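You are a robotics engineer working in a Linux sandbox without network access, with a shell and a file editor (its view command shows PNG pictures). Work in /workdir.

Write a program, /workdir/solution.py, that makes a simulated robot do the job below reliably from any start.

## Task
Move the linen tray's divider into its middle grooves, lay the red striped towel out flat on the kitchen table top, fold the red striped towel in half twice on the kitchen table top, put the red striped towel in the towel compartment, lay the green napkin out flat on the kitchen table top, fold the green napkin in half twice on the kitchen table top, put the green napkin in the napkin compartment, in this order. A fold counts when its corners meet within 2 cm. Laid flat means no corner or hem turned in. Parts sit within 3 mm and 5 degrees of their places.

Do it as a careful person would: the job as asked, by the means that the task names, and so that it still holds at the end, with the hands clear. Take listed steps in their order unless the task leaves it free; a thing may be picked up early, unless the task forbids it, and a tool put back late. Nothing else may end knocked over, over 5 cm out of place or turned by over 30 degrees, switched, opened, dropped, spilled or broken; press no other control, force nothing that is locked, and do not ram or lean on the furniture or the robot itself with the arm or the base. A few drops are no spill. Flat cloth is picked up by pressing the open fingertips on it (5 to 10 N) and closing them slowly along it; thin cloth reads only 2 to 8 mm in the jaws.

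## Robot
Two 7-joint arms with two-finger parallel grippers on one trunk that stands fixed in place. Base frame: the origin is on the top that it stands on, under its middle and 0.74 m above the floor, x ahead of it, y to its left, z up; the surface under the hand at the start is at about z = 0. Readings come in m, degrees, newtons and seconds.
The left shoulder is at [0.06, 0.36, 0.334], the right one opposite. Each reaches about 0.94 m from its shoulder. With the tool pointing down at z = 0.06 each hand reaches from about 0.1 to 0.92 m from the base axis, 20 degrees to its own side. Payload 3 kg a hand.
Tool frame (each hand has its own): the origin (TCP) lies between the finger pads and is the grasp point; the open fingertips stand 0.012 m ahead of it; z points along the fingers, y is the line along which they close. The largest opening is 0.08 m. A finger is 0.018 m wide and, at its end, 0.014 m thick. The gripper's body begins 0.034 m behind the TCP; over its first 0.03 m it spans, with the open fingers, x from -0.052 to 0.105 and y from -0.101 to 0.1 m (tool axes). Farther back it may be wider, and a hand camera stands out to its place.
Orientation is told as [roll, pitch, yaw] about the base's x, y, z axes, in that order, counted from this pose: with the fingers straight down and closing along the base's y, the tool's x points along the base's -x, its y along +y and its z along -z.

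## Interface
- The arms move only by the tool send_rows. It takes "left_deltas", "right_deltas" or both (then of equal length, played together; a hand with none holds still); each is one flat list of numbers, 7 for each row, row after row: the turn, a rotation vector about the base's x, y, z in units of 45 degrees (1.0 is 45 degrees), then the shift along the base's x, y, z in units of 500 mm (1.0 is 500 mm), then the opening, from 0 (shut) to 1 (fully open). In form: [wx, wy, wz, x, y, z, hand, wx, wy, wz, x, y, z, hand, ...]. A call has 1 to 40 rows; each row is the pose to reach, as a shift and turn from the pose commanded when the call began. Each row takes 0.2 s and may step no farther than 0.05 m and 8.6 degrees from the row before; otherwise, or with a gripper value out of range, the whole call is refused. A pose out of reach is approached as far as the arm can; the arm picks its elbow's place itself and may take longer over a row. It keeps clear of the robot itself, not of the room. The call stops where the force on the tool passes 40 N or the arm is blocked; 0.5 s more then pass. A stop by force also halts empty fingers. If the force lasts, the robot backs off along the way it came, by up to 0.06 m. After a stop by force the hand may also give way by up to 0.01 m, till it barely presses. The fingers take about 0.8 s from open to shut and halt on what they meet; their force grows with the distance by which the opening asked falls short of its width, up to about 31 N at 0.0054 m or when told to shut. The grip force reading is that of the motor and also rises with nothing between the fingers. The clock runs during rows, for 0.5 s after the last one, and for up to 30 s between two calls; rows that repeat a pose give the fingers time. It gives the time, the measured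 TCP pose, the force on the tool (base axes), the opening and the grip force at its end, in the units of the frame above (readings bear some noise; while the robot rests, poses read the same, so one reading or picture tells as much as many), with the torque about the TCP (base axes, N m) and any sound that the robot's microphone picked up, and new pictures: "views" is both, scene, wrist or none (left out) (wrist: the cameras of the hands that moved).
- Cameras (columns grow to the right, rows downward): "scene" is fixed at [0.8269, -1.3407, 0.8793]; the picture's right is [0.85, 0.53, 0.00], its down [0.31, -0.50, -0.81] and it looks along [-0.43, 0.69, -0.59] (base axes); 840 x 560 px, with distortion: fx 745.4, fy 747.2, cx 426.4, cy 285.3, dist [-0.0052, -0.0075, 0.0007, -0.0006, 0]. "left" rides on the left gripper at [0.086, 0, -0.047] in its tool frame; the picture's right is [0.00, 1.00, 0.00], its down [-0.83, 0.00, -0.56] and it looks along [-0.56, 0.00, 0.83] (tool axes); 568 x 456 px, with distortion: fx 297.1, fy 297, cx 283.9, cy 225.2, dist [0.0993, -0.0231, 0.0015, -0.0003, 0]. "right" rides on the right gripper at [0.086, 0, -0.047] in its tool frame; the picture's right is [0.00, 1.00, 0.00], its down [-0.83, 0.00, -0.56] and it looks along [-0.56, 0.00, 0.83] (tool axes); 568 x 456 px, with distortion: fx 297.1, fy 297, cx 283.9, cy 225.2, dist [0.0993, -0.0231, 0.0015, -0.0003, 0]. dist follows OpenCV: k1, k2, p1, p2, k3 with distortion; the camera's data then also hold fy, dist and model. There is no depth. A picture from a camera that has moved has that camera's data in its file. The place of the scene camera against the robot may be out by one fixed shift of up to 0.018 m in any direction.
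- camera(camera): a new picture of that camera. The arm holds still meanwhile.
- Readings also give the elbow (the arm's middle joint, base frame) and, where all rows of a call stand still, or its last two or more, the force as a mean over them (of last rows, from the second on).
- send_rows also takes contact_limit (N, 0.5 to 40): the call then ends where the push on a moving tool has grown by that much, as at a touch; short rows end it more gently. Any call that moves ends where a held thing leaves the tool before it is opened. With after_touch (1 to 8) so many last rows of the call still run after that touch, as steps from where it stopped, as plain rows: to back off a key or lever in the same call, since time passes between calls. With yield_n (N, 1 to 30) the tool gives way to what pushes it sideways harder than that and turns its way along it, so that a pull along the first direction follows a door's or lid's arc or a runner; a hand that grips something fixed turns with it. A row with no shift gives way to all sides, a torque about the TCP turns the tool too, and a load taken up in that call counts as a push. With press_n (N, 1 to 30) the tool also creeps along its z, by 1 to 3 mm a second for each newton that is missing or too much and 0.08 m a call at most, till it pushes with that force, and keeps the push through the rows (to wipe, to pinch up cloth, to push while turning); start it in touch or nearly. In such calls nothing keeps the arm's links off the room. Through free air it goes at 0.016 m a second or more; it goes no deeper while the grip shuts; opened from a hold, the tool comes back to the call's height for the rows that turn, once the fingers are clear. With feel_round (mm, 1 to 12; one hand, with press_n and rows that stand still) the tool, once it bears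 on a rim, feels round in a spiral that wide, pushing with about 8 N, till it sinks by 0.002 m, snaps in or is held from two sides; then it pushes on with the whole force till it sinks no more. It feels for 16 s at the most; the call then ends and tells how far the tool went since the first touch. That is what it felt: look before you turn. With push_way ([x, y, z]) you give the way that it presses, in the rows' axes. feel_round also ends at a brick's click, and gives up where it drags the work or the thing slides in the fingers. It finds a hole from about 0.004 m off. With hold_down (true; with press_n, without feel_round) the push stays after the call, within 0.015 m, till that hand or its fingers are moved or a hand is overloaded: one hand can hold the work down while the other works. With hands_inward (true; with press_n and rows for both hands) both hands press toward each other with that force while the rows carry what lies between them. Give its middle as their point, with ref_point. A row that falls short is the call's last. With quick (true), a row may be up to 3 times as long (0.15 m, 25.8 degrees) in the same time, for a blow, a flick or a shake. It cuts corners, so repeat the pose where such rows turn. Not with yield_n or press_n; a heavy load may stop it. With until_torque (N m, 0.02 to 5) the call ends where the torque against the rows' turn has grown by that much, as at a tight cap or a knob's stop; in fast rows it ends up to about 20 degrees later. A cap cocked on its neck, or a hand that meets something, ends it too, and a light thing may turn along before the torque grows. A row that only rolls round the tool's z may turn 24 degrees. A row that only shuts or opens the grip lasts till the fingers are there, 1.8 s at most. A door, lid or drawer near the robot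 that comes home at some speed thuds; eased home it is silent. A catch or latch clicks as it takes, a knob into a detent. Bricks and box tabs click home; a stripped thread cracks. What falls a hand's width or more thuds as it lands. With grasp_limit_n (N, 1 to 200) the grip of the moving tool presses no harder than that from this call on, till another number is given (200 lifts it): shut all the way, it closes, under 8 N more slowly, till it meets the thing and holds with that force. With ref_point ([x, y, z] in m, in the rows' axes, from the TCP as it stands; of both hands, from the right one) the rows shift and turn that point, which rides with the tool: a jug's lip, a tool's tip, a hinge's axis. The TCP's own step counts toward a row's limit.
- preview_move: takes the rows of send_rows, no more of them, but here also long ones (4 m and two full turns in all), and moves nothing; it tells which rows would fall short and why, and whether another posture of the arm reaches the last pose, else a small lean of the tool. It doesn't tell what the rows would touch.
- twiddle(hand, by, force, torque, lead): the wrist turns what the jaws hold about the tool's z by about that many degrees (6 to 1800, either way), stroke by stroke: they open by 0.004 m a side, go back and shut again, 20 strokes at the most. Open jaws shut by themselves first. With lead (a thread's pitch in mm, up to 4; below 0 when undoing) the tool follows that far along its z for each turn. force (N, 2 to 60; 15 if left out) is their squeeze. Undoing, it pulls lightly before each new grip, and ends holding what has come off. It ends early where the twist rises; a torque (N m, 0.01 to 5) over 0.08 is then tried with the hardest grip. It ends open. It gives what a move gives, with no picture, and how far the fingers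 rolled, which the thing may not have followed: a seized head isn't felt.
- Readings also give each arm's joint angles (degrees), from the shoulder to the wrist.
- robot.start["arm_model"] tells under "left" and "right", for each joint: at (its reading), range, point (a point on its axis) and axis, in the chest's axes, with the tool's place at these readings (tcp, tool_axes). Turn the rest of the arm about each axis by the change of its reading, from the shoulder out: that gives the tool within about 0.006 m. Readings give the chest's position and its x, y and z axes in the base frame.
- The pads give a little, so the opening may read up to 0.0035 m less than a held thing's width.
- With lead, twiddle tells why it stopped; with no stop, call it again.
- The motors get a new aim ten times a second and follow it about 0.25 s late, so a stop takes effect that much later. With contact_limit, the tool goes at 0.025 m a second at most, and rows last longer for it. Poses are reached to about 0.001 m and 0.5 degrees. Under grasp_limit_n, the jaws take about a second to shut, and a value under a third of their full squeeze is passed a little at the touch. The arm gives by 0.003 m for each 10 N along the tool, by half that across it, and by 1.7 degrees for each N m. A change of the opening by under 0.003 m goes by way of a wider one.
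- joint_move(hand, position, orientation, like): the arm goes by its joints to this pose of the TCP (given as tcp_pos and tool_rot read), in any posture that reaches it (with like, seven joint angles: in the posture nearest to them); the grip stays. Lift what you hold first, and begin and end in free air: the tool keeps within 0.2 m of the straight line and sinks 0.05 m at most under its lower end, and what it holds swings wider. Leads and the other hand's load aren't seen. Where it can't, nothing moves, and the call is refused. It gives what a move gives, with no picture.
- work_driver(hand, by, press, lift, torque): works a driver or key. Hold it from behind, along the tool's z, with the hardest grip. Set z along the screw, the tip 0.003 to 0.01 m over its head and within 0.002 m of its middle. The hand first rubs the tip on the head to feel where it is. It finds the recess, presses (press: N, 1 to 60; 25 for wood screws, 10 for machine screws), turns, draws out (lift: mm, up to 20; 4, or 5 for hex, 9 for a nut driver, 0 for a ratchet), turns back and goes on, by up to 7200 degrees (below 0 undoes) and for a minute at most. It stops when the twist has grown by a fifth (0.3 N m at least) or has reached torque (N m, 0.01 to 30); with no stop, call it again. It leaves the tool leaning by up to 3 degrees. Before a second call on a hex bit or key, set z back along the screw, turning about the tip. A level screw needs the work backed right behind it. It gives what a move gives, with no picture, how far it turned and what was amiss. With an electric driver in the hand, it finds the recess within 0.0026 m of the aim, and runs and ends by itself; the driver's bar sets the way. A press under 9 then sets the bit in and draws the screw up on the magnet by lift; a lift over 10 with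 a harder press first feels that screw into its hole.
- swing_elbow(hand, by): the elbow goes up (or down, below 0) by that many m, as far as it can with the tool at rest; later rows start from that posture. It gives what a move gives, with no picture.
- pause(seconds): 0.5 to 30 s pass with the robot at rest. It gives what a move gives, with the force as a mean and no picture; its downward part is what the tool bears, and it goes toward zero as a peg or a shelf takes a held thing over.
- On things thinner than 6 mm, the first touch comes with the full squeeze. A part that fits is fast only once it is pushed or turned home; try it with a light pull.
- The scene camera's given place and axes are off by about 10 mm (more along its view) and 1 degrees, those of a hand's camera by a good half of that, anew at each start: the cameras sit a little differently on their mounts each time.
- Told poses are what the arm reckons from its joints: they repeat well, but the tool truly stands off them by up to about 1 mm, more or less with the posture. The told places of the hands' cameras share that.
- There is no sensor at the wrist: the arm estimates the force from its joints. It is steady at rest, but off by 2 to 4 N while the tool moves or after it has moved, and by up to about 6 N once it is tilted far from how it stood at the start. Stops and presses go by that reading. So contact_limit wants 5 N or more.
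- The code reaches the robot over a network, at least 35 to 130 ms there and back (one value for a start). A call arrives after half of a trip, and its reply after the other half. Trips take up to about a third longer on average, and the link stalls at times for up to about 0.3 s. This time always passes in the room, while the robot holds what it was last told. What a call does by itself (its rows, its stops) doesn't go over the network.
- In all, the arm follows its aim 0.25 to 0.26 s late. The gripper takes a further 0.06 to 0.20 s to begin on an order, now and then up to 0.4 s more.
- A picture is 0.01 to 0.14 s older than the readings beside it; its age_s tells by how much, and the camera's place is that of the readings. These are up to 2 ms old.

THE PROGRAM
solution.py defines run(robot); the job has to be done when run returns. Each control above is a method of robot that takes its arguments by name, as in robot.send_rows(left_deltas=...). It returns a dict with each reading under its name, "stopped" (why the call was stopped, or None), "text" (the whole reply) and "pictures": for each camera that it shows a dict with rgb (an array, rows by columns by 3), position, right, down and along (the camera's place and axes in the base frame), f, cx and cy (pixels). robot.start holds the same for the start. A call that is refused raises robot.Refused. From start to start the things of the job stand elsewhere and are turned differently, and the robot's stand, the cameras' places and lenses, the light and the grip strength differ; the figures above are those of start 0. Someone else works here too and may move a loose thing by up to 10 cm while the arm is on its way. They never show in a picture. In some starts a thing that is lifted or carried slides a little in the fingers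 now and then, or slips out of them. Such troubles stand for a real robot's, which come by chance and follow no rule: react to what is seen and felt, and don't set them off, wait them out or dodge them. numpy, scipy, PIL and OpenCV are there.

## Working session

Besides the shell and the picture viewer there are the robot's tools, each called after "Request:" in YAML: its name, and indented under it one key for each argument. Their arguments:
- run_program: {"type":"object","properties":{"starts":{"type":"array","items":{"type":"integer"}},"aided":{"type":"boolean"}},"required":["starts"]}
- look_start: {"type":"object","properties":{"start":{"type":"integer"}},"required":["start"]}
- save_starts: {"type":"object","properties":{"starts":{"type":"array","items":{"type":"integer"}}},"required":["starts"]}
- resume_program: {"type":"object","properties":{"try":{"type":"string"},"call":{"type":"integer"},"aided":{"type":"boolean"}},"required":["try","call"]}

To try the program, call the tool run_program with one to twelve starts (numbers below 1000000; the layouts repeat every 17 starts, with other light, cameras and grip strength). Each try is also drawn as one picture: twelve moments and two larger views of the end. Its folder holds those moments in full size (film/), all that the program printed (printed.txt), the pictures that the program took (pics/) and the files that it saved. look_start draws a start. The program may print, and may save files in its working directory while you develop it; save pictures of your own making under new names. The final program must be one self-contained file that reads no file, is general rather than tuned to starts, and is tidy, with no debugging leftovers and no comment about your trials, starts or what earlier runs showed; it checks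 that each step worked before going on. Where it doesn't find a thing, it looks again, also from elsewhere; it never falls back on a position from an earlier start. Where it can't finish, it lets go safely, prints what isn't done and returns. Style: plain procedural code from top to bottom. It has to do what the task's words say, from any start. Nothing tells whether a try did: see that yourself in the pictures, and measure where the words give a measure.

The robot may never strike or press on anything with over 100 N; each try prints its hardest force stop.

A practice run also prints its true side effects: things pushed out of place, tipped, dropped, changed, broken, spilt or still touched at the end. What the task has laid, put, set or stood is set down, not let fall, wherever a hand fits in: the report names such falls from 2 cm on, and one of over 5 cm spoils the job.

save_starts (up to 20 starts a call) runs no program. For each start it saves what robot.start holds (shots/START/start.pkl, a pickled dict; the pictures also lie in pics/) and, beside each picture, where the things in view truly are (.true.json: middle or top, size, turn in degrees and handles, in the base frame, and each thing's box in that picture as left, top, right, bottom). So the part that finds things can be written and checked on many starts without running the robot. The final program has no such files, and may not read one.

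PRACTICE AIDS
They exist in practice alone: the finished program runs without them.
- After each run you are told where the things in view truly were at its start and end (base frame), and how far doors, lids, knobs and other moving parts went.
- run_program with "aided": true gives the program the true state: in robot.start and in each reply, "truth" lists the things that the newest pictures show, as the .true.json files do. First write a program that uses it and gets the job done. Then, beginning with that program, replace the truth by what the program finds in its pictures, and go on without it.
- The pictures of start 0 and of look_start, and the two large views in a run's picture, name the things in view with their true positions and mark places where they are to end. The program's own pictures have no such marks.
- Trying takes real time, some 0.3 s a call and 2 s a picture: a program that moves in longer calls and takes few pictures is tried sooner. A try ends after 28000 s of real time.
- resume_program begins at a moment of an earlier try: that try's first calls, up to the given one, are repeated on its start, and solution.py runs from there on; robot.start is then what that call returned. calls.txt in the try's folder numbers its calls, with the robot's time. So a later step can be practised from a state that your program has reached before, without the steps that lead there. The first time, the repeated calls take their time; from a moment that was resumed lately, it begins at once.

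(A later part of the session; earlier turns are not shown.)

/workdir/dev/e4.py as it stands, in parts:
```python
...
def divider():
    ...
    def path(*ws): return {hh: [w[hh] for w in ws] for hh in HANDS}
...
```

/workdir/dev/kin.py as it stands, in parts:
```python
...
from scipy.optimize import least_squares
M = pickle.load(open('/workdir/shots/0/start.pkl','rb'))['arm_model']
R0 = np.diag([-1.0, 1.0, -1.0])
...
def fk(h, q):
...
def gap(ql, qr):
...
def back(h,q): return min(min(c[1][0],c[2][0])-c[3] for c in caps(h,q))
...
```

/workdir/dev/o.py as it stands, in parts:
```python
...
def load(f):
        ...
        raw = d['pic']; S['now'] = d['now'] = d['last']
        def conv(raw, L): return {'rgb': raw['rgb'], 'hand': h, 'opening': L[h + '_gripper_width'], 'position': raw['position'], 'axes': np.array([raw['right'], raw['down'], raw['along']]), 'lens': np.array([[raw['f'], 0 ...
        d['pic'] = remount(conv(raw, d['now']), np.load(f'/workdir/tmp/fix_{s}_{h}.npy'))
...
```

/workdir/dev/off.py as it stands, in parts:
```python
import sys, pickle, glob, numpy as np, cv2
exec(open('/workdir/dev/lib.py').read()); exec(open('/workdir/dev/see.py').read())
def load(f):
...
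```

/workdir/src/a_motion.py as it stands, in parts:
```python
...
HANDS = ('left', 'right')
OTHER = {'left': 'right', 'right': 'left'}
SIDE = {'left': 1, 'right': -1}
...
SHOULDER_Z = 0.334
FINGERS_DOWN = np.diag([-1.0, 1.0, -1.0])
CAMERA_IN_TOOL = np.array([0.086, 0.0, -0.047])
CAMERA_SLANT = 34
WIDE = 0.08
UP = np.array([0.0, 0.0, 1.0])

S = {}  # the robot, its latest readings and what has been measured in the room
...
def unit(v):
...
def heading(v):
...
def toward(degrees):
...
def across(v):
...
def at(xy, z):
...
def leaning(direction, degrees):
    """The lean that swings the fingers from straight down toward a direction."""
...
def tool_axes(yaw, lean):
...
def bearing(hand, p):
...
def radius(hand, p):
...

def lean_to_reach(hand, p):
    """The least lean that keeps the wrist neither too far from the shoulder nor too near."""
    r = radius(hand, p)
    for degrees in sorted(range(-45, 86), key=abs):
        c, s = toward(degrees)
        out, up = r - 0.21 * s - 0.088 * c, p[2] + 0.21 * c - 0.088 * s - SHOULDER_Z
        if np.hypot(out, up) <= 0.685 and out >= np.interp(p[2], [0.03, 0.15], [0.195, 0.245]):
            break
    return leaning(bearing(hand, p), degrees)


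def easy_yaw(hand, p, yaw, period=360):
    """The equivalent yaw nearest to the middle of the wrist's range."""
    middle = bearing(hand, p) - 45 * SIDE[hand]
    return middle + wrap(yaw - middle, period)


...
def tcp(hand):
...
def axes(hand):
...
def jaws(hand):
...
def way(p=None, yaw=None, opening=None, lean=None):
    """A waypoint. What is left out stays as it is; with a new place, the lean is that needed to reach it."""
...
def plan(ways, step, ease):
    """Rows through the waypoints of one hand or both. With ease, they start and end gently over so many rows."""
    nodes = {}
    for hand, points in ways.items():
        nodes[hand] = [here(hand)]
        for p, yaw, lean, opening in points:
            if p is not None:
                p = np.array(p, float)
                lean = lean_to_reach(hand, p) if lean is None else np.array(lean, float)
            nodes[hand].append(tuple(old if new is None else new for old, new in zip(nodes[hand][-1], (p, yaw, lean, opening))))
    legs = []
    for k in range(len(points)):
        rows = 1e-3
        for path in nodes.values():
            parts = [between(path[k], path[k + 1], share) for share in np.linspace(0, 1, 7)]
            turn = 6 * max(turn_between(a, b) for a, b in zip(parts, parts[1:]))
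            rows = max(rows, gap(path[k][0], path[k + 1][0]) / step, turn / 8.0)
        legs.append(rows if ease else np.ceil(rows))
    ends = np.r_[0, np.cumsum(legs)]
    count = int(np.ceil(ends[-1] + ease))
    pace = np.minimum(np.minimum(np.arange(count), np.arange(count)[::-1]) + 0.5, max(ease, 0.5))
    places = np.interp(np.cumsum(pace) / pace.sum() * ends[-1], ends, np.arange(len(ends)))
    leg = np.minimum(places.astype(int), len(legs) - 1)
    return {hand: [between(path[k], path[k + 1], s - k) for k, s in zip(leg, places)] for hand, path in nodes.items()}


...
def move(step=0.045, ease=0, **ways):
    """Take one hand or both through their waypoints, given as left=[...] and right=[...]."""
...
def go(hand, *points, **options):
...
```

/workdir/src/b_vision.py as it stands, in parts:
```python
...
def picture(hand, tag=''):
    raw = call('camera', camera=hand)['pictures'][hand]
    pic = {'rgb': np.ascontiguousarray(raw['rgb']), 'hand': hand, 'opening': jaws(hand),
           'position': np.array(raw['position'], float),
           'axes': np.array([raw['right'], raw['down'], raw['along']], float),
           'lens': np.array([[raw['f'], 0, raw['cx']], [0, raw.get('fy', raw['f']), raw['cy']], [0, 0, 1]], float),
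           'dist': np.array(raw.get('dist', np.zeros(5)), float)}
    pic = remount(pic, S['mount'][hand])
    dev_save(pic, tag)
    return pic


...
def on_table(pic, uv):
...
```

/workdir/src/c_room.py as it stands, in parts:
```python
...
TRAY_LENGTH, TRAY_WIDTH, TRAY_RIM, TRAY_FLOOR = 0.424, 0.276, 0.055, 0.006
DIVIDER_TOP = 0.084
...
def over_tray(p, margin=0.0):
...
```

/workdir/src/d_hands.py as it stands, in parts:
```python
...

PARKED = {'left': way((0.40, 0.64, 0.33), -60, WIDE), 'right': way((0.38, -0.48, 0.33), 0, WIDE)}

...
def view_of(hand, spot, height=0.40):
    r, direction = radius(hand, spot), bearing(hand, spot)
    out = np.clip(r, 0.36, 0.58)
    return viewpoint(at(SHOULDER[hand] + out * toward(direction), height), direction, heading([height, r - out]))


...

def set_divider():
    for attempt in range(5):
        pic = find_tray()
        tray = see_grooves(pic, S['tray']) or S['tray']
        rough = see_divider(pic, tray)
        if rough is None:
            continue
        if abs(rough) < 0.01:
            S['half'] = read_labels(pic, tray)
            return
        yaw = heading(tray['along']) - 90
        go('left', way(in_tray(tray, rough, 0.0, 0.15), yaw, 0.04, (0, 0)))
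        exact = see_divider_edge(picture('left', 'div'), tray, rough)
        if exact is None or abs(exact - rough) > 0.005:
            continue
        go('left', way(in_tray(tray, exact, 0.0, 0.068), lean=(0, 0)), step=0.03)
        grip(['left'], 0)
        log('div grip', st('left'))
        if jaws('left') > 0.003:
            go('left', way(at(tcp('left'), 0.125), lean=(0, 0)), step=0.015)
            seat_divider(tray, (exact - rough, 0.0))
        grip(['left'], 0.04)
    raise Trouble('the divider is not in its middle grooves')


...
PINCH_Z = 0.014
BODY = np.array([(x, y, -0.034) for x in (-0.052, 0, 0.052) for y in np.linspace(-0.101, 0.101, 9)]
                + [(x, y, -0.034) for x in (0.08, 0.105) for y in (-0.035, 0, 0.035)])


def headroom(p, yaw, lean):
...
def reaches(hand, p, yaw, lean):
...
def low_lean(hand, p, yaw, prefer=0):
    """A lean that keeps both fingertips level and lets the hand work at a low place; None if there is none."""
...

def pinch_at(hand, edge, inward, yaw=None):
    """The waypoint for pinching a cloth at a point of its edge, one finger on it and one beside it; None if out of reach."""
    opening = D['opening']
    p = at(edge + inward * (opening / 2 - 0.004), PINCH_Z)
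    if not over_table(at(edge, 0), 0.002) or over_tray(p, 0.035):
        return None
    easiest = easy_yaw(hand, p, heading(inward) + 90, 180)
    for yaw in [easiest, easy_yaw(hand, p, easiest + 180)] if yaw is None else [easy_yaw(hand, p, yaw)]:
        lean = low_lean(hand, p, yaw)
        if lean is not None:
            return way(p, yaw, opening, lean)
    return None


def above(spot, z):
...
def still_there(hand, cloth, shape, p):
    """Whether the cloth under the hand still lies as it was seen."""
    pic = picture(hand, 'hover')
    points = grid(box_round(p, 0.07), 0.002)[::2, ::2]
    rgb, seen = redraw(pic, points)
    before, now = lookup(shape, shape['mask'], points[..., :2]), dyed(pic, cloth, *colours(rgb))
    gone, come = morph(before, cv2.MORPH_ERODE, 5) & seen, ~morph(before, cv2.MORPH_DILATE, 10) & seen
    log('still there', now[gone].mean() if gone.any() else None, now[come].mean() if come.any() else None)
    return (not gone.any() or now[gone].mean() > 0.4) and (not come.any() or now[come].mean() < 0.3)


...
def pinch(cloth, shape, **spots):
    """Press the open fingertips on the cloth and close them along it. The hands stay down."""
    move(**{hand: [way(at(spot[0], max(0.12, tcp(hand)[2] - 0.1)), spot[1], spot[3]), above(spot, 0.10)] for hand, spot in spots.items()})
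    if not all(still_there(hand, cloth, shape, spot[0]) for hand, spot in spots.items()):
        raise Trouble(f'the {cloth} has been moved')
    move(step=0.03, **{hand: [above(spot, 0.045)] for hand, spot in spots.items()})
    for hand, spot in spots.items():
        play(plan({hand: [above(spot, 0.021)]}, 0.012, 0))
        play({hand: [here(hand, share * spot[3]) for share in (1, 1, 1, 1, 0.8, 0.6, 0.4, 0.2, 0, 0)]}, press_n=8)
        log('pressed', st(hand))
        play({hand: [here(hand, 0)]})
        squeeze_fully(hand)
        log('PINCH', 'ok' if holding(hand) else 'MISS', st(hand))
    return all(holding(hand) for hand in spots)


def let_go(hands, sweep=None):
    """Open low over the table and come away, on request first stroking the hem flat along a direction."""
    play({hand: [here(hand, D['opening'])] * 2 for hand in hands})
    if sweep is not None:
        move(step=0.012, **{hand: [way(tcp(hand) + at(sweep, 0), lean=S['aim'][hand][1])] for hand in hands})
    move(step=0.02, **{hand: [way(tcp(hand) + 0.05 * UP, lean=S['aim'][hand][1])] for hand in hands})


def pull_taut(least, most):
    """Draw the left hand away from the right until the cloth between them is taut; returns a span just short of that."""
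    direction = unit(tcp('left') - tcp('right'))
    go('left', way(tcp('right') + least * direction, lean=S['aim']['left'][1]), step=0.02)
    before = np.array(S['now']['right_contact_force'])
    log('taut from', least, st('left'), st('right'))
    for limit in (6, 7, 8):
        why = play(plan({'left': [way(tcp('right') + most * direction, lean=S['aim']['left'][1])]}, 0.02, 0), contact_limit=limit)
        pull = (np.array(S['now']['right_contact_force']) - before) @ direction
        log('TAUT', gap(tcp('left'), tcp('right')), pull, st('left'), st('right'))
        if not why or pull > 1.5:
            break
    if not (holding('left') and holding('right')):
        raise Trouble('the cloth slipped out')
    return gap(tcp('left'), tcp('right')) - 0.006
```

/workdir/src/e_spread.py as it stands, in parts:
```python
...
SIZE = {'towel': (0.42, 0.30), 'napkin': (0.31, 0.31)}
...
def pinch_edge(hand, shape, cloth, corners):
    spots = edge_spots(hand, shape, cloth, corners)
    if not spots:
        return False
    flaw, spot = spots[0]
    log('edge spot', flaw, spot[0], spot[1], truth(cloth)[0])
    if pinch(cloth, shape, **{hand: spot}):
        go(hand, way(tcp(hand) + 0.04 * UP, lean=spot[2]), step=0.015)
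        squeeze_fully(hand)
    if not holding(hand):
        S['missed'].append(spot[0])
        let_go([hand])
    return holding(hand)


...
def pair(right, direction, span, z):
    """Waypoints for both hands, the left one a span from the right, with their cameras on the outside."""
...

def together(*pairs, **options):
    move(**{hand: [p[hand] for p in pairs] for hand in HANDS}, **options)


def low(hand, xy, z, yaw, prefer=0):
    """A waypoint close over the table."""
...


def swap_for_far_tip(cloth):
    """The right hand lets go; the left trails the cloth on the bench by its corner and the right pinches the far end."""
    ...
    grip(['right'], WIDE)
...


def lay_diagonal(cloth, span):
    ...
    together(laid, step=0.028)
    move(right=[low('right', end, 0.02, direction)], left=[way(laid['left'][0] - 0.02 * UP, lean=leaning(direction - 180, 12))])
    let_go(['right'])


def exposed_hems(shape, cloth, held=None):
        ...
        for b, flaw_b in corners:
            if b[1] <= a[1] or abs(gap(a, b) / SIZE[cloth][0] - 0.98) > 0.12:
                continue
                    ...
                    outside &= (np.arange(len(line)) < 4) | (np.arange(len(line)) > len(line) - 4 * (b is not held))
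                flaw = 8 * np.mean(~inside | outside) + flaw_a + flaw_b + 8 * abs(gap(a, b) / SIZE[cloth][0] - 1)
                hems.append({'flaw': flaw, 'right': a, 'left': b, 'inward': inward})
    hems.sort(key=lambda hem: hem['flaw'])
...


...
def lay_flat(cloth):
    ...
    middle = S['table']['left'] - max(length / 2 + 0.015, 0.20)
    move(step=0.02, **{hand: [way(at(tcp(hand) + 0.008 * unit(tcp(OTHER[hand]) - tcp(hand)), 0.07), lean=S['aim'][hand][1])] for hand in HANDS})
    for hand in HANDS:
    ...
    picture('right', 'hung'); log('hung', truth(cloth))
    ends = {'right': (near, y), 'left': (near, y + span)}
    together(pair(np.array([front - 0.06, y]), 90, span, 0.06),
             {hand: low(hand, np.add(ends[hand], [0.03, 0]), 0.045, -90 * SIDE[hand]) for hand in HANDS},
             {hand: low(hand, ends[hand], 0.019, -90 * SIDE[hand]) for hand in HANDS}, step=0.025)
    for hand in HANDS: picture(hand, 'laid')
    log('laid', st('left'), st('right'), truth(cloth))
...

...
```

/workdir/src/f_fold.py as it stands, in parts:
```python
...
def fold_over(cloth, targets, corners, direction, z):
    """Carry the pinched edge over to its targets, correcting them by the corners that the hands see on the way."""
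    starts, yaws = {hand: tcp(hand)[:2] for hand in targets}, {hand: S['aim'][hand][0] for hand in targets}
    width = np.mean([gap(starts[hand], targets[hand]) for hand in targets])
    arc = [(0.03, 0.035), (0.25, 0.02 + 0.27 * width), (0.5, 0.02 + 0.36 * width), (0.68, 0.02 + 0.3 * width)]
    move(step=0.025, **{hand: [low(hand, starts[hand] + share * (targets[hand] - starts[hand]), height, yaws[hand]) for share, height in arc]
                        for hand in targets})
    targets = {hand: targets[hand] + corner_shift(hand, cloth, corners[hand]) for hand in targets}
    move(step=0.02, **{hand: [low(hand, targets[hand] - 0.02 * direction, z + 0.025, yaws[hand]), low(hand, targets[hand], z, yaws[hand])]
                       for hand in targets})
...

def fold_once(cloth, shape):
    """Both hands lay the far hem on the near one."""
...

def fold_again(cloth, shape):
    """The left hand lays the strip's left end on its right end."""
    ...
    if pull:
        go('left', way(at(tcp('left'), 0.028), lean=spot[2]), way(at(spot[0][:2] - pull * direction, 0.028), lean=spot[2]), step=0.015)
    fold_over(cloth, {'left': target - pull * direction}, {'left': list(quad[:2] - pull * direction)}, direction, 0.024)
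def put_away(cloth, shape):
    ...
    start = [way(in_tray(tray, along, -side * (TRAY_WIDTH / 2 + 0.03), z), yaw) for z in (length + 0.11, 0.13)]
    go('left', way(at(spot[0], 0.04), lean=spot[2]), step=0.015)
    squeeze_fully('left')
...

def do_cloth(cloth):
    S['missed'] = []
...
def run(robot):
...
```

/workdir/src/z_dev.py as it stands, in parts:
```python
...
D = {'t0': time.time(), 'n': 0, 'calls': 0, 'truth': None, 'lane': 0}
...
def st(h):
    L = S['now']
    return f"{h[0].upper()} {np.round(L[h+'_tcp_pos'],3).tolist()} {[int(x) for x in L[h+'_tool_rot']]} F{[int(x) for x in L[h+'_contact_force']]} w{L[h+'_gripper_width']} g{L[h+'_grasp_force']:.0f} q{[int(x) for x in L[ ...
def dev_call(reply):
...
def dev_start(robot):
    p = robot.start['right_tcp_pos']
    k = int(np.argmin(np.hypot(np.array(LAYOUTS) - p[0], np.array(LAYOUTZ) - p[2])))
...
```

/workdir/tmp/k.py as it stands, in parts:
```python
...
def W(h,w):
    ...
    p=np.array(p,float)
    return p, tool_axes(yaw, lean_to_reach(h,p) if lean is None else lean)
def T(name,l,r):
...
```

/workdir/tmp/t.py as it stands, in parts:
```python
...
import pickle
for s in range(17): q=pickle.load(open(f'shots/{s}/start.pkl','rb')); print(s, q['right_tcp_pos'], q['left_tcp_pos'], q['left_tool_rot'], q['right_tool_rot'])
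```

```bash
cd /workdir; cat > dev/dry.py <<'E'
import sys; sys.path.insert(0,'/workdir/dev')
import kin, o, inspect
from o import *
start = pickle.load(open('/workdir/shots/0/start.pkl','rb'))
def fastik(h,p,R,q):
    lo,hi=np.array(kin.M[h]['range']).T; q=np.array(q,float)
    for it in range(25):
        pp,RR,P,A=kin.fk(h,q)
        e=np.r_[p-pp, 0.3*Rotation.from_matrix(R@RR.T).as_rotvec()]
        if np.linalg.norm(e)<5e-4 and it>0: break
        J=np.r_[np.cross(A,pp-P).T,0.3*A.T]
        Ji=J.T@np.linalg.inv(J@J.T+1e-5*np.eye(6))
        z=np.zeros(7); z[2]=-np.radians(q[2])*(0.3 if it<2 else 0)
        dq=Ji@e+(np.eye(7)-Ji@J)@z
        q=np.clip(q+np.degrees(dq*min(1,0.3/np.abs(dq).max())),lo,hi)
    return q,np.linalg.norm(e)*1000
class Fake:
    class Refused(Exception): pass
    def __init__(s):
        s.start={k:v for k,v in start.items() if k!='pictures'}; s.r=dict(s.start); s.rows=0; s.q={h:s.r[h+'_joint angles'] for h in HANDS}
    def reply(s,stopped=None): return {**s.r,'stopped':stopped,'text':''}
    def send_rows(s,contact_limit=None,press_n=None,grasp_limit_n=None,**k):
        who=[f.function for f in inspect.stack()[3:9] if f.function not in('play','move','go','together','<module>','run','do_cloth')][:2]
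        d={h:np.reshape(k[h+'_deltas'],(-1,7)) for h in HANDS if h+'_deltas' in k}
        n=len(next(iter(d.values()))); assert n<=40 and all(len(v)==n for v in d.values())
        p0={h:tcp(h) for h in d}; R0={h:axes(h) for h in d}; err=0; g=(9,); bk=9; stopped=None; room=9
        for h,v in d.items():
            vv=np.r_[np.zeros((1,7)),v]
            assert np.linalg.norm(np.diff(vv[:,3:6],axis=0),axis=1).max()<=0.1,(who,'shift')
            rr=Rotation.from_rotvec(vv[:,:3]*45,degrees=True); assert np.degrees((rr[1:]*rr[:-1].inv()).magnitude()).max()<=8.6,(who,'turn')
        for i in range(n):
            for h,v in d.items():
                p=p0[h]+v[i,3:6]*0.5; R=Rotation.from_rotvec(v[i,:3]*45,degrees=True).as_matrix()@R0[h]
                if press_n: p[2]=0.014
                s.q[h],e=fastik(h,p,R,s.q[h]); err=max(err,e); bk=min(bk,kin.back(h,s.q[h]))
                s.r[h+'_tcp_pos']=p.tolist(); s.r[h+'_tool_rot']=Rotation.from_matrix(R@FINGERS_DOWN).as_euler('xyz',degrees=True).tolist()
                s.r[h+'_gripper_width']=max(v[i,6]*0.08,0.0057 if 'set_divider' in str(who) else 0.002); s.r[h+'_grasp_force']=31; s.r[h+'_joint angles']=s.q[h].tolist()
                body=p+BODY@R.T; al=body[:,0]-0.353; un=np.where(over_tray(body),np.where(abs(al)<0.03,0.084,0.055),0) if 'tray' in S else 0
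                room=min(room,np.min(body[:,2]-un))
            g=min(g,kin.gap(s.q['left'],s.q['right']))
            if contact_limit and 'pull_taut' in who and gap(s.r['left_tcp_pos'],s.r['right_tcp_pos'])>W['span']: stopped='force'; s.r['right_contact_force']=list(np.add(s.r['right_contact_force'],[0,5,0])); break
        s.rows+=n; s.r['clock']+=n*0.2+0.6
        flag=('  ERR %.0f'%err if err>3 else '')+('  GAP %s'%(g,) if g[0]<0.05 else '')+('  BACK %.2f'%bk if bk<-0.18 else '')+('  ROOM %.3f'%room if room<0.004 else '')
        if flag or '-v' in sys.argv: print(who,n,{h[0]:(np.round(s.r[h+'_tcp_pos'],2).tolist(),np.round(s.q[h]).astype(int).tolist()) for h in d},flag)
        return s.reply(stopped)
    def pause(s,seconds): s.r['clock']+=seconds; return s.reply()
    def swing_elbow(s,**k): return s.reply()
W={}
def rect(x0,x1,y0,y1): return np.array([(x0,y0),(x1,y0),(x1,y1),(x0,y1)])
def fake_picture(hand,tag=''):
    R=axes(hand); c,s_=np.cos(np.radians(34)),np.sin(np.radians(34))
    pic={'hand':hand,'opening':jaws(hand),'position':tcp(hand)+R@CAMERA_IN_TOOL,'axes':np.array([[0,1,0],[-c,0,-s_],[-s_,0,c]])@R.T,'lens':np.array([[297,0,284],[0,297,225],[0,0,1.]]),'dist':np.zeros(5),'tag':tag}
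    polys=W['script'](tag)
    u,v=np.meshgrid(np.arange(568),np.arange(456)); P=on_table(pic,np.c_[u.ravel(),v.ravel()]).reshape(456,568,2)
    rgb=np.zeros((456,568,3),np.uint8); rgb[:]=(150,100,45)
    for poly,ang in polys:
        m=np.ones((456,568),bool); sg=np.sign(across(poly[1]-poly[0])@(poly[2]-poly[1]))
        for a,b in zip(poly,np.roll(poly,-1,0)): m&=sg*((P-a)@across(b-a))>0
        rgb[m]=(150,45,40) if D['cloth']=='towel' else (60,110,50)
        if D['cloth']=='towel': rgb[m&((P@across(toward(ang)))%0.06<0.012)]=(170,160,140)
    pic['rgb']=rgb; return pic
def mirror(p,a,b): n=across(unit(b-a)); return p-2*((p-a)@n)*n
def script(tag):
    L,Dp=SIZE[D['cloth']]; yl=0.536-max(L/2+0.015,0.2)+L/2
    if tag=='find': W['finds']=W.get('finds',0)+1
    if tag=='find' and W['finds']==1: W['p']=[(rect(0.2,0.35,-0.75,-0.62)+[0.25*(L<0.4),0],0)]; W['span']=0.48 if L>0.4 else 0.36
    elif tag=='find': W['p']=[(rect(0.585-Dp,0.585,yl-L,yl),90)]
    elif tag=='trail': W['p']=[(np.array([(0.44,0.22),(0.52,0.32),(0.44,0.5),(0.36,0.32)]),90)]
    elif tag=='diag':
        A=tcp('left')[:2]; u=toward(S['aim']['left'][0]); A=A-0.018*u; h=heading(u)
        if L>0.4:
            C=A+0.516*u; B=A+0.42*toward(h+35.5); Dd=A+0.3*toward(h+54.5); W['p']=[(np.array([A,Dd,C]),h-35.5),(np.array([A,B,C]),h+35.5)][::1 if 'case1' in sys.argv else -1]; W['span']=0.385
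        else: W['p']=[(np.array([A,A+0.31*toward(h+53),A+0.31*toward(h+53)+0.31*toward(h-37),A+0.39*u]),0)]; W['span']=0.275
    elif tag=='fold_once': W['p']=[(rect(0.585-Dp,0.585-Dp/2,yl-L,yl),90)]
    elif tag=='fold_again': W['p']=[(rect(0.585-Dp,0.585-Dp/2,0.17,0.17+L/2),90)]
    return W.get('p',[])
W['script']=script
T={'middle':np.array([0.353,-0.097]),'along':np.array([1.,0])}
divs=[-0.11,0.0]
def tips(pic,cloth,top):
    t=top+[0.03,0.02,-(0.3 if 'short' in sys.argv else 0.5 if cloth=='towel' else 0.38)]; return [(t,t+[0,0,0.02])]
o.picture=fake_picture; o.mount_error=lambda *a:np.zeros(6); o.table_edge=lambda pic,box,axis:[0.608,0.536 if box[2]>0 else -0.9][axis]
o.see_tray=lambda p:T; o.see_grooves=lambda p,t:T; o.see_divider=lambda p,t:divs.pop(0); o.see_divider_edge=lambda p,t,r:r; o.read_labels=lambda p,t:{'towel':1,'napkin':-1}; o.hanging_tips=tips
def lg(*a):
    if a[0] in ('hems','RECT','TROUBLE','shift','still there','edge spot') or 'Traceback' in str(a[0]): print('   LOG',S['now']['clock'],*[np.round(x,3).tolist() if isinstance(x,(np.ndarray,float)) else x for x in a if not isinstance(x,tuple)][:7])
o.log=lg
o.dev_start=lambda r: D.update(cloth=sys.argv[1],wipe=True,carry=-1 if 'free' in sys.argv else 1)
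f=Fake(); o.run(f); print('rows',f.rows,'clock',f.r['clock'],'calls',D['calls'])
E
(python3 dev/dry.py towel case1 > tmp/d1.txt 2>&1 &  python3 dev/dry.py napkin free > tmp/d2.txt 2>&1; wait); cut -c1-330 tmp/d1.txt; echo; cut -c1-330 tmp/d2.txt
```

```text
['station', 'find'] 17 {'l': ([0.4, 0.64, 0.33], [-18, -19, -20, 139, -8, 60, -93]), 'r': ([0.36, -0.71, 0.29], [-50, 9, 0, 111, 0, 94, 0])}   BACK -0.21
   LOG 29.200000000000003 RECT [[0.201, -0.749], [0.35, -0.749], [0.35, -0.62], [0.201, -0.62]] [0.001, 0.001, 0.002, 0.001] 0.001 0.129 0.149 0.019
   LOG 29.200000000000003 hems []
   LOG 29.200000000000003 edge spot 0.178 [0.211, -0.631, 0.014] 45.45 [[0.0, 0.0, 0.0], [0.0, 0.0, 0.0], [0.0, 0.0, 0.0], [0.0, 0.0, 0.0]]
   LOG 33.0 still there 0.872 0.0
   LOG 79.99999999999999 hems [(np.float64(0.3), [0.53, 0.21], [0.41, 0.62]), (np.float64(8.3), [0.53, 0.21], [0.41, 0.62]), (np.float64(8.6), [0.24, 0.13], [0.58, 0.37])]
   LOG 84.19999999999999 still there 0.8 0.0
['let_go', 'lay_flat'] 3 {'l': ([0.28, 0.51, 0.02], [-28, 15, -6, 174, -3, -11, -121]), 'r': ([0.28, 0.12, 0.02], [67, 37, 0, 114, -11, 50, -14])}   ERR 17
['let_go', 'lay_flat'] 3 {'l': ([0.28, 0.51, 0.07], [-10, -3, -34, 174, -32, 4, -102]), 'r': ([0.28, 0.12, 0.07], [67, 30, 0, 116, -10, 55, -15])}   ERR 53
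['rise', 'station'] 3 {'l': ([0.28, 0.51, 0.16], [-21, -21, -14, 167, -6, 53, -119]), 'r': ([0.28, 0.12, 0.16], [63, 11, 2, 133, -1, 36, -24])}   ERR 26
['station', 'find'] 14 {'l': ([0.48, 0.31, 0.35], [2, 0, 5, 113, 0, 101, 0]), 'r': ([0.38, -0.48, 0.33], [-8, -38, -11, 154, -8, 64, -14])}   BACK -0.22
   LOG 110.6 RECT [[0.286, 0.102], [0.579, 0.102], [0.586, 0.52], [0.286, 0.52]] [0.002, 0.038, 0.003, 0.001] 0.034 0.418 0.297 0.122
   LOG 110.6 hems [(np.float64(0.6), [0.29, 0.1], [0.29, 0.52]), (np.float64(8.6), [0.29, 0.1], [0.29, 0.52])]
['pinch', 'lay_out'] 18 {'l': ([0.3, 0.5, 0.1], [-22, -11, -9, 174, 8, 18, -129]), 'r': ([0.3, 0.12, 0.1], [66, 30, 1, 110, -11, 63, -16])}   ERR 25  BACK -0.22
   LOG 114.8 still there 0.834 0.0
   LOG 114.8 still there 0.837 0.0
['pinch', 'lay_out'] 2 {'l': ([0.3, 0.5, 0.04], [-17, 7, -3, 170, 48, 7, -158]), 'r': ([0.3, 0.12, 0.04], [66, 36, 0, 109, -12, 58, -15])}   ERR 7
['lay_flat', 'lay_out'] 3 {'l': ([0.3, 0.49, 0.07], [-12, -2, -13, 174, 24, 10, -139]), 'r': ([0.3, 0.13, 0.07], [66, 34, 0, 108, -11, 61, -16])}   ERR 13
['lay_flat', 'lay_out'] 11 {'l': ([0.48, 0.49, 0.35], [-20, -20, 3, 137, 1, 63, -108]), 'r': ([0.48, 0.13, 0.35], [50, 16, -1, 94, 0, 69, -41])}   ERR 13
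['let_go', 'lay_flat'] 3 {'l': ([0.28, 0.51, 0.02], [-28, 15, -6, 174, -3, -11, -120]), 'r': ([0.28, 0.12, 0.02], [67, 37, 0, 114, -11, 50, -14])}   ERR 18
['let_go', 'lay_flat'] 3 {'l': ([0.28, 0.51, 0.07], [-10, -3, -35, 174, -33, 5, -101]), 'r': ([0.28, 0.12, 0.07], [67, 30, 0, 116, -10, 55, -15])}   ERR 53
['rise', 'station'] 3 {'l': ([0.28, 0.51, 0.16], [-21, -21, -14, 167, -6, 53, -119]), 'r': ([0.28, 0.12, 0.16], [63, 11, 2, 133, -1, 36, -24])}   ERR 27
['station', 'find'] 14 {'l': ([0.48, 0.31, 0.35], [2, 0, 5, 113, 0, 101, 0]), 'r': ([0.38, -0.48, 0.33], [-8, -38, -11, 154, -8, 64, -14])}   BACK -0.22
   LOG 145.79999999999998 RECT [[0.286, 0.102], [0.579, 0.102], [0.586, 0.52], [0.286, 0.52]] [0.002, 0.038, 0.003, 0.001] 0.034 0.418 0.297 0.122
   LOG 145.79999999999998 hems [(np.float64(0.6), [0.29, 0.1], [0.29, 0.52]), (np.float64(8.6), [0.29, 0.1], [0.29, 0.52])]
['pinch', 'lay_out'] 18 {'l': ([0.3, 0.5, 0.1], [-22, -11, -9, 174, 8, 18, -129]), 'r': ([0.3, 0.12, 0.1], [66, 30, 1, 110, -11, 63, -16])}   ERR 25  BACK -0.22
   LOG 149.99999999999997 still there 0.834 0.0
   LOG 149.99999999999997 still there 0.837 0.0
['pinch', 'lay_out'] 2 {'l': ([0.3, 0.5, 0.04], [-17, 7, -3, 170, 48, 7, -158]), 'r': ([0.3, 0.12, 0.04], [66, 36, 0, 109, -12, 58, -15])}   ERR 7
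['lay_flat', 'lay_out'] 3 {'l': ([0.3, 0.49, 0.07], [-12, -2, -13, 174, 24, 10, -139]), 'r': ([0.3, 0.13, 0.07], [66, 34, 0, 108, -11, 61, -16])}   ERR 13
['lay_flat', 'lay_out'] 11 {'l': ([0.48, 0.49, 0.35], [-20, -20, 3, 137, 1, 63, -108]), 'r': ([0.48, 0.13, 0.35], [50, 16, -1, 94, 0, 69, -41])}   ERR 13
['let_go', 'lay_flat'] 3 {'l': ([0.28, 0.51, 0.02], [-28, 15, -6, 174, -3, -11, -120]), 'r': ([0.28, 0.12, 0.02], [67, 37, 0, 114, -11, 50, -14])}   ERR 18
['let_go', 'lay_flat'] 3 {'l': ([0.28, 0.51, 0.07], [-10, -3, -35, 174, -33, 5, -101]), 'r': ([0.28, 0.12, 0.07], [67, 30, 0, 116, -10, 55, -15])}   ERR 53
   LOG 176.39999999999998 Traceback (most recent call last):
  File "/workdir/src/f_fold.py", line 116, in run
    do_cloth(D['cloth'])
    ~~~~~~~~^^^^^^^^^^^^
  File "/workdir/src/f_fold.py", line 88, in do_cloth
    shape = lay_out(cloth)
  File "/workdir/src/e_spread.py", line 291, in lay_out
    raise Trouble(f'the {cloth} could not be laid flat')
o.Trouble: the towel could not be laid flat

rows 607 clock 176.39999999999998 calls 91

['station', 'find'] 17 {'l': ([0.4, 0.64, 0.33], [-18, -19, -20, 139, -8, 60, -93]), 'r': ([0.48, -0.71, 0.29], [-41, 25, 1, 88, 0, 101, 0])}   BACK -0.21
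   LOG 32.400000000000006 RECT [[0.276, 0.182], [0.585, 0.182], [0.582, 0.49], [0.276, 0.49]] [0.001, 0.002, 0.0, 0.002] 0.004 0.308 0.308 0.095
   LOG 32.400000000000006 hems [(np.float64(0.5), [0.58, 0.18], [0.28, 0.18]), (np.float64(0.5), [0.28, 0.18], [0.28, 0.49]), (np.float64(8.5), [0.58, 0.18], [0.28, 0.18])]
['pinch', 'lay_out'] 27 {'l': ([0.3, 0.2, 0.1], [33, -10, 3, 174, 4, 15, 32]), 'r': ([0.56, 0.2, 0.1], [47, 52, 1, 74, -2, 54, -131])}   ERR 18  GAP (np.float64(0.025), 'l7', 'wr')  BACK -0.18
   LOG 38.400000000000006 still there 1.0 0.0
   LOG 38.400000000000006 still there 1.0 0.0
['pinch', 'lay_out'] 2 {'l': ([0.3, 0.2, 0.04], [32, 7, 4, 173, 8, 1, 29]), 'r': ([0.56, 0.2, 0.04], [47, 58, 1, 72, -2, 50, -131])}   ERR 6
['lay_flat', 'lay_out'] 15 {'l': ([0.48, 0.46, 0.36], [-2, -22, -10, 137, -4, 65, -100]), 'r': ([0.48, 0.21, 0.36], [56, 29, -3, 73, 2, 77, -37])}   GAP (np.float64(0.033), 'l7', 'wr')
['let_go', 'lay_flat'] 3 {'l': ([0.27, 0.49, 0.02], [-64, 14, 19, 174, -18, -3, -118]), 'r': ([0.27, 0.18, 0.02], [68, 36, 0, 118, -1, 26, -20])}   ERR 14
['let_go', 'lay_flat'] 3 {'l': ([0.27, 0.49, 0.07], [-149, 15, 95, 174, -42, 15, -102]), 'r': ([0.27, 0.18, 0.07], [68, 30, 1, 120, -1, 31, -20])}   ERR 42
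['rise', 'station'] 3 {'l': ([0.27, 0.49, 0.16], [-146, 62, 102, 162, -53, 83, -79]), 'r': ([0.27, 0.18, 0.16], [68, 19, 1, 121, 0, 40, -21])}   BACK -0.23
['station', 'find'] 16 {'l': ([0.48, 0.31, 0.35], [-77, 32, 96, 112, -20, 106, 24]), 'r': ([0.38, -0.48, 0.33], [-8, -38, -12, 154, -8, 64, -14])}   BACK -0.22
   LOG 70.60000000000001 RECT [[0.276, 0.182], [0.585, 0.182], [0.582, 0.49], [0.276, 0.49]] [0.001, 0.002, 0.0, 0.002] 0.004 0.308 0.308 0.095
   LOG 70.60000000000001 hems [(np.float64(0.5), [0.58, 0.18], [0.28, 0.18]), (np.float64(0.5), [0.28, 0.18], [0.28, 0.49]), (np.float64(8.5), [0.58, 0.18], [0.28, 0.18])]
['pinch', 'lay_out'] 27 {'l': ([0.3, 0.2, 0.1], [-83, 99, 82, 168, -99, 97, 85]), 'r': ([0.56, 0.2, 0.1], [47, 52, 1, 74, -2, 54, -131])}   GAP (np.float64(0.025), 'l7', 'wr')  BACK -0.19
   LOG 76.60000000000001 still there 1.0 0.0
   LOG 76.60000000000001 still there 1.0 0.0
['lay_flat', 'lay_out'] 15 {'l': ([0.48, 0.46, 0.36], [-104, 74, 119, 131, -58, 100, -56]), 'r': ([0.48, 0.21, 0.36], [56, 29, -3, 73, 2, 77, -37])}   GAP (np.float64(0.033), 'l7', 'wr')
['let_go', 'lay_flat'] 3 {'l': ([0.27, 0.49, 0.02], [-64, 14, 18, 174, -20, -3, -116]), 'r': ([0.27, 0.18, 0.02], [68, 36, 0, 118, -1, 26, -20])}   ERR 12
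['let_go', 'lay_flat'] 3 {'l': ([0.27, 0.49, 0.07], [-149, 15, 94, 174, -43, 15, -101]), 'r': ([0.27, 0.18, 0.07], [68, 30, 1, 120, -1, 31, -20])}   ERR 41
['rise', 'station'] 3 {'l': ([0.27, 0.49, 0.16], [-146, 62, 102, 162, -53, 83, -79]), 'r': ([0.27, 0.18, 0.16], [68, 19, 1, 121, 0, 40, -21])}   BACK -0.23
['station', 'find'] 16 {'l': ([0.48, 0.31, 0.35], [-77, 32, 96, 112, -20, 106, 24]), 'r': ([0.38, -0.48, 0.33], [-8, -38, -12, 154, -8, 64, -14])}   BACK -0.22
   LOG 108.8 RECT [[0.276, 0.182], [0.585, 0.182], [0.582, 0.49], [0.276, 0.49]] [0.001, 0.002, 0.0, 0.002] 0.004 0.308 0.308 0.095
   LOG 108.8 hems [(np.float64(0.5), [0.58, 0.18], [0.28, 0.18]), (np.float64(0.5), [0.28, 0.18], [0.28, 0.49]), (np.float64(8.5), [0.58, 0.18], [0.28, 0.18])]
['pinch', 'lay_out'] 27 {'l': ([0.3, 0.2, 0.1], [-83, 99, 82, 168, -99, 97, 85]), 'r': ([0.56, 0.2, 0.1], [47, 52, 1, 74, -2, 54, -131])}   GAP (np.float64(0.025), 'l7', 'wr')  BACK -0.19
   LOG 114.8 still there 1.0 0.0
   LOG 114.8 still there 1.0 0.0
['lay_flat', 'lay_out'] 15 {'l': ([0.48, 0.46, 0.36], [-104, 74, 119, 131, -58, 100, -56]), 'r': ([0.48, 0.21, 0.36], [56, 29, -3, 73, 2, 77, -37])}   GAP (np.float64(0.033), 'l7', 'wr')
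['let_go', 'lay_flat'] 3 {'l': ([0.27, 0.49, 0.02], [-64, 14, 18, 174, -20, -3, -116]), 'r': ([0.27, 0.18, 0.02], [68, 36, 0, 118, -1, 26, -20])}   ERR 12
['let_go', 'lay_flat'] 3 {'l': ([0.27, 0.49, 0.07], [-149, 15, 94, 174, -43, 15, -101]), 'r': ([0.27, 0.18, 0.07], [68, 30, 1, 120, -1, 31, -20])}   ERR 41
   LOG 141.99999999999997 Traceback (most recent call last):
  File "/workdir/src/f_fold.py", line 116, in run
    do_cloth(D['cloth'])
    ~~~~~~~~^^^^^^^^^^^^
  File "/workdir/src/f_fold.py", line 88, in do_cloth
    shape = lay_out(cloth)
  File "/workdir/src/e_spread.py", line 291, in lay_out
    raise Trouble(f'the {cloth} could not be laid flat')
o.Trouble: the napkin could not be laid flat

rows 494 clock 141.99999999999997 calls 74
```

```bash
cd /workdir; python3 - <<'E'
import re
def sub(f,a,b,n=1):
    s=open(f).read(); assert a in s,(f,a); open(f,'w').write(s.replace(a,b) if n==0 else s.replace(a,b,n))
a='src/a_motion.py'
s=open(a).read()
i=s.index('def lean_to_reach'); j=s.index('def easy_yaw')
s=s[:i]+'''def reaches(hand, p, lean):
    """Whether the wrist is neither too far from the shoulder nor too near."""
    fingers = tool_axes(0, lean)[:, 2]
    wrist = p - 0.21 * fingers
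    s = fingers[:2] @ toward(bearing(hand, wrist))
    out, up = radius(hand, wrist) - 0.088 * np.sqrt(1 - s * s), wrist[2] - 0.088 * s - SHOULDER_Z
    return np.hypot(out, up) <= 0.685 and out >= np.interp(p[2], [0.02, 0.15, 0.3], [0.198, 0.255, 0.28])


def headroom(p, yaw, lean):
    """How far the gripper's body stays over the table, the tray's rim and the divider."""
    body = p + BODY @ tool_axes(yaw, lean).T
    along = (body[:, :2] - S['tray']['middle']) @ S['tray']['along']
    under = np.where(over_tray(body, 0.006), np.where(np.abs(along) < 0.03, DIVIDER_TOP, TRAY_RIM), 0)
    return float(np.min(body[:, 2] - under))


def least_lean(hand, p, yaw):
    """The least lean with which the arm reaches a place and the gripper's body clears the tray."""
    leans = (leaning(bearing(hand, p), degrees) for degrees in sorted(range(-44, 86, 2), key=abs))
    lean = next((lean for lean in leans if reaches(hand, p, lean)), np.zeros(2))
    if p[2] > 0.08:
        return lean
    leans = (lean + leaning(-90 if p[1] > S['tray']['middle'][1] else 90, degrees) for degrees in range(0, 28, 3))
    return next((lean for lean in leans if headroom(p, yaw, lean) > 0.005), lean)


'''+s[j:]
s=s.replace("lean = lean_to_reach(hand, p) if lean is None else","lean = least_lean(hand, p, nodes[hand][-1][1] if yaw is None else yaw) if lean is None else")
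s=s.replace("WIDE = 0.08\n","""BODY = np.array([(x, y, -0.034) for x in (-0.052, 0, 0.052) for y in np.linspace(-0.101, 0.101, 9)]
                + [(x, y, -0.034) for x in (0.08, 0.105) for y in (-0.035, 0, 0.035)])
WIDE = 0.08
""")
open(a,'w').write(s)
d='src/d_hands.py'
s=open(d).read()
i=s.index('BODY = np'); j=s.index('def pinch_at')
s=s[:i]+'''

def level_lean(hand, p, yaw):
    """A lean that keeps both fingertips level and lets the hand work at a low place; None if there is none."""
    if abs(yaw - bearing(hand, p) + 45 * SIDE[hand]) > 160:
        return None
    leans = (leaning(yaw, degrees) for degrees in sorted(range(-39, 22, 3), key=abs))
    return next((lean for lean in leans if reaches(hand, p, lean) and headroom(p, yaw, lean) > 0.005), None)


'''+s[j:]
s=s.replace('lean = low_lean(hand, p, yaw)','lean = level_lean(hand, p, yaw)')
s=s.replace("way((0.40, 0.64, 0.33), -60, WIDE), 'right': way((0.38, -0.48, 0.33), 0, WIDE)","way((0.46, 0.64, 0.30), -60, WIDE), 'right': way((0.48, -0.48, 0.30), 0, WIDE)")
s=s.replace("out = np.clip(r, 0.36, 0.58)","out = np.clip(r + 0.045, 0.38, 0.58)").replace("heading([height, r - out]))","max(0, heading([height, r + 0.045 - out])))")
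s=s.replace("[way(at(spot[0], max(0.12, tcp(hand)[2] - 0.1)), spot[1], spot[3]), above(spot, 0.10)]","[way(at(spot[0], z), spot[1], spot[3]) for z in (max(0.1, tcp(hand)[2] - 0.12), 0.1)]")
s=s.replace("[way(tcp(hand) + at(sweep, 0), lean=S['aim'][hand][1])]","[way(tcp(hand) + at(sweep, 0))]").replace("[way(tcp(hand) + 0.05 * UP, lean=S['aim'][hand][1])]","[way(tcp(hand) + 0.05 * UP)]")
s=s.replace("[above(spot, 0.045)]","[above(spot, 0.036)]")
open(d,'w').write(s)
e='src/e_spread.py'
s=open(e).read()
i=s.index('def low('); j=s.index('def swap_for_far_tip'); s=s[:i]+s[j:]
s=s.replace("move(right=[low('right', end, 0.02, direction)]","move(right=[way(at(end, 0.02))]")
s=s.replace('''    ends = {'right': (near, y), 'left': (near, y + span)}
    together(pair(np.array([front - 0.06, y]), 90, span, 0.06),
             {hand: low(hand, np.add(ends[hand], [0.03, 0]), 0.045, -90 * SIDE[hand]) for hand in HANDS},
             {hand: low(hand, ends[hand], 0.019, -90 * SIDE[hand]) for hand in HANDS}, step=0.025)
''','''    together(*[pair(np.array([x, y]), 90, span, z) for x, z in ((front - 0.06, 0.06), (near + 0.03, 0.045), (near, 0.019))], step=0.025)
''')
s=s.replace("unit(tcp(OTHER[hand]) - tcp(hand)), 0.07), lean=S['aim'][hand][1])]","unit(tcp(OTHER[hand]) - tcp(hand)), 0.07))]")
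s=s.replace("go(hand, way(tcp(hand) + 0.04 * UP, lean=spot[2]), step=0.015)","go(hand, way(tcp(hand) + 0.04 * UP), step=0.015)")
s=s.replace("if b[1] <= a[1] or abs(","if abs(heading(b - a) - 90) > 65 or abs(")
s=s.replace("+ 8 * abs(gap(a, b) / SIZE[cloth][0] - 1)\n","+ 8 * abs(gap(a, b) / SIZE[cloth][0] - 1)\n")
open(e,'w').write(s)
f='src/f_fold.py'
s=open(f).read()
s=s.replace("starts, yaws = {hand: tcp(hand)[:2] for hand in targets}, {hand: S['aim'][hand][0] for hand in targets}","starts = {hand: tcp(hand)[:2] for hand in targets}")
s=s.replace("low(hand, starts[hand] + share * (targets[hand] - starts[hand]), height, yaws[hand])","way(at(starts[hand] + share * (targets[hand] - starts[hand]), height))")
s=s.replace("[low(hand, targets[hand] - 0.02 * direction, z + 0.025, yaws[hand]), low(hand, targets[hand], z, yaws[hand])]","[way(at(targets[hand] - 0.02 * direction, z + 0.025)), way(at(targets[hand], z))]")
s=s.replace("way(at(tcp('left'), 0.028), lean=spot[2]), way(at(spot[0][:2] - pull * direction, 0.028), lean=spot[2])","way(at(tcp('left'), 0.028)), way(at(spot[0][:2] - pull * direction, 0.028))")
s=s.replace("way(at(spot[0], 0.04), lean=spot[2])","way(at(spot[0], 0.04))")
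open(f,'w').write(s)
sub('dev/dry.py',"if tag=='find': W['finds']=W.get('finds',0)+1\n    if tag=='find' and W['finds']==1:","if tag=='laid': W['laid']=1\n    if tag=='find' and 'laid' not in W:")
sub('tmp/k.py','lean_to_reach(h,p)','least_lean(h,p,yaw)')
E
(python3 dev/dry.py towel short > tmp/d1.txt 2>&1 &  python3 dev/dry.py napkin free > tmp/d2.txt 2>&1; wait); cut -c1-250 tmp/d1.txt; echo; cut -c1-250 tmp/d2.txt
```

```text
   LOG 29.200000000000003 RECT [[0.201, -0.75], [0.35, -0.75], [0.35, -0.621], [0.201, -0.621]] [0.001, 0.001, 0.001, 0.001] 0.001 0.129 0.149 0.019
   LOG 29.200000000000003 hems []
   LOG 29.200000000000003 edge spot 0.203 [0.34, -0.74, 0.014] 45.104 [[0.0, 0.0, 0.0], [0.0, 0.0, 0.0], [0.0, 0.0, 0.0], [0.0, 0.0, 0.0]]
   LOG 32.800000000000004 still there 0.883 0.0
   LOG 76.60000000000001 edge spot 0.732 [0.44, 0.233, 0.014] 180.092 [[0.0, 0.0, 0.0], [0.0, 0.0, 0.0], [0.0, 0.0, 0.0], [0.0, 0.0, 0.0]]
   LOG 80.2 still there 0.846 0.0
   LOG 107.79999999999998 hems [(np.float64(2.6), [0.24, 0.15], [0.59, 0.38]), (np.float64(6.7), [0.53, 0.23], [0.41, 0.63]), (np.float64(8.3), [0.53, 0.23], [0.41, 0.63])]
   LOG 113.79999999999998 still there 0.796 0.0
   LOG 113.79999999999998 still there 0.802 0.0
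['let_go', 'lay_flat'] 3 {'l': ([0.28, 0.51, 0.02], [-35, 12, 0, 172, -1, 4, -123]), 'r': ([0.28, 0.12, 0.02], [63, 32, 2, 126, -8, 28, -18])}   ROOM -0.010
   LOG 145.19999999999993 RECT [[0.286, 0.102], [0.584, 0.102], [0.584, 0.52], [0.286, 0.52]] [0.001, 0.002, 0.001, 0.002] 0.001 0.418 0.298 0.125
   LOG 145.19999999999993 hems [(np.float64(0.5), [0.29, 0.1], [0.29, 0.52]), (np.float64(8.5), [0.29, 0.1], [0.29, 0.52])]
   LOG 149.39999999999992 still there 0.839 0.0
   LOG 149.39999999999992 still there 0.84 0.0
['let_go', 'lay_flat'] 3 {'l': ([0.28, 0.51, 0.02], [-35, 12, 0, 172, -1, 4, -123]), 'r': ([0.28, 0.12, 0.02], [63, 32, 2, 126, -8, 28, -18])}   ROOM -0.010
   LOG 181.19999999999993 RECT [[0.286, 0.102], [0.584, 0.102], [0.584, 0.52], [0.286, 0.52]] [0.001, 0.002, 0.001, 0.002] 0.001 0.418 0.298 0.125
   LOG 181.19999999999993 hems [(np.float64(0.5), [0.29, 0.1], [0.29, 0.52]), (np.float64(8.5), [0.29, 0.1], [0.29, 0.52])]
   LOG 185.39999999999992 still there 0.839 0.0
   LOG 185.39999999999992 still there 0.84 0.0
['let_go', 'lay_flat'] 3 {'l': ([0.28, 0.51, 0.02], [-35, 12, 0, 172, -1, 4, -123]), 'r': ([0.28, 0.12, 0.02], [63, 32, 2, 126, -8, 28, -18])}   ROOM -0.010
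   LOG 212.39999999999995 Traceback (most recent call last):
  File "/workdir/src/f_fold.py", line 116, in run
    do_cloth(D['cloth'])
    ~~~~~~~~^^^^^^^^^^^^
  File "/workdir/src/f_fold.py", line 88, in do_cloth
    shape = lay_out(cloth)
  File "/workdir/src/e_spread.py", line 283, in lay_out
    raise Trouble(f'the {cloth} could not be laid flat')
o.Trouble: the towel could not be laid flat

rows 730 clock 212.39999999999995 calls 110

   LOG 29.200000000000003 RECT [[0.451, -0.749], [0.599, -0.749], [0.599, -0.621], [0.451, -0.621]] [0.001, 0.001, 0.001, 0.001] 0.001 0.128 0.148 0.019
   LOG 29.200000000000003 hems []
   LOG 29.200000000000003 edge spot 0.128 [0.585, -0.687, 0.014] 90.0 [[0.0, 0.0, 0.0], [0.0, 0.0, 0.0], [0.0, 0.0, 0.0], [0.0, 0.0, 0.0]]
   LOG 33.6 still there 1.0 0.0
   LOG 81.19999999999999 hems [(np.float64(0.4), [0.55, 0.2], [0.41, 0.48]), (np.float64(0.4), [0.27, 0.07], [0.55, 0.2]), (np.float64(8.4), [0.55, 0.2], [0.41, 0.48])]
   LOG 85.6 still there 1.0 0.0
   LOG 112.8 RECT [[0.276, 0.182], [0.584, 0.182], [0.584, 0.49], [0.276, 0.49]] [0.001, 0.001, 0.002, 0.001] 0.001 0.308 0.308 0.095
   LOG 117.2 still there 1.0 0.0
   LOG 117.2 still there 1.0 0.0
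   LOG 130.0 shift right [array([0.27636255, 0.18188147])] [array([ 0.001, -0.001])] [[0.0, 0.0, 0.0], [0.0, 0.0, 0.0], [0.0, 0.0, 0.0], [0.0, 0.0, 0.0]]
   LOG 130.0 shift left [array([0.27626253, 0.48986948])] [array([0.001, 0.002])] [[0.0, 0.0, 0.0], [0.0, 0.0, 0.0], [0.0, 0.0, 0.0], [0.0, 0.0, 0.0]]
   LOG 140.39999999999998 RECT [[0.276, 0.182], [0.43, 0.182], [0.43, 0.49], [0.276, 0.49]] [0.001, 0.001, 0.002, 0.002] 0.001 0.308 0.154 0.048
   LOG 142.79999999999998 still there 1.0 0.0
   LOG 151.2 shift left [array([0.27619377, 0.18215283]), array([0.42987069, 0.18206598])] [array([-0.001,  0.001]), array([-0.002606,  0.001   ])] [[0.0, 0.0, 0.0], [0.0, 0.0, 0.0], [0.0, 0.0, 0.0], [0.0, 0.0, 0.0]]
   LOG 163.39999999999998 RECT [[0.276, 0.171], [0.43, 0.171], [0.43, 0.325], [0.276, 0.325]] [0.002, 0.002, 0.001, 0.001] 0.001 0.154 0.154 0.024
   LOG 165.79999999999998 still there 1.0 0.0
rows 643 clock 185.99999999999994 calls 95
```

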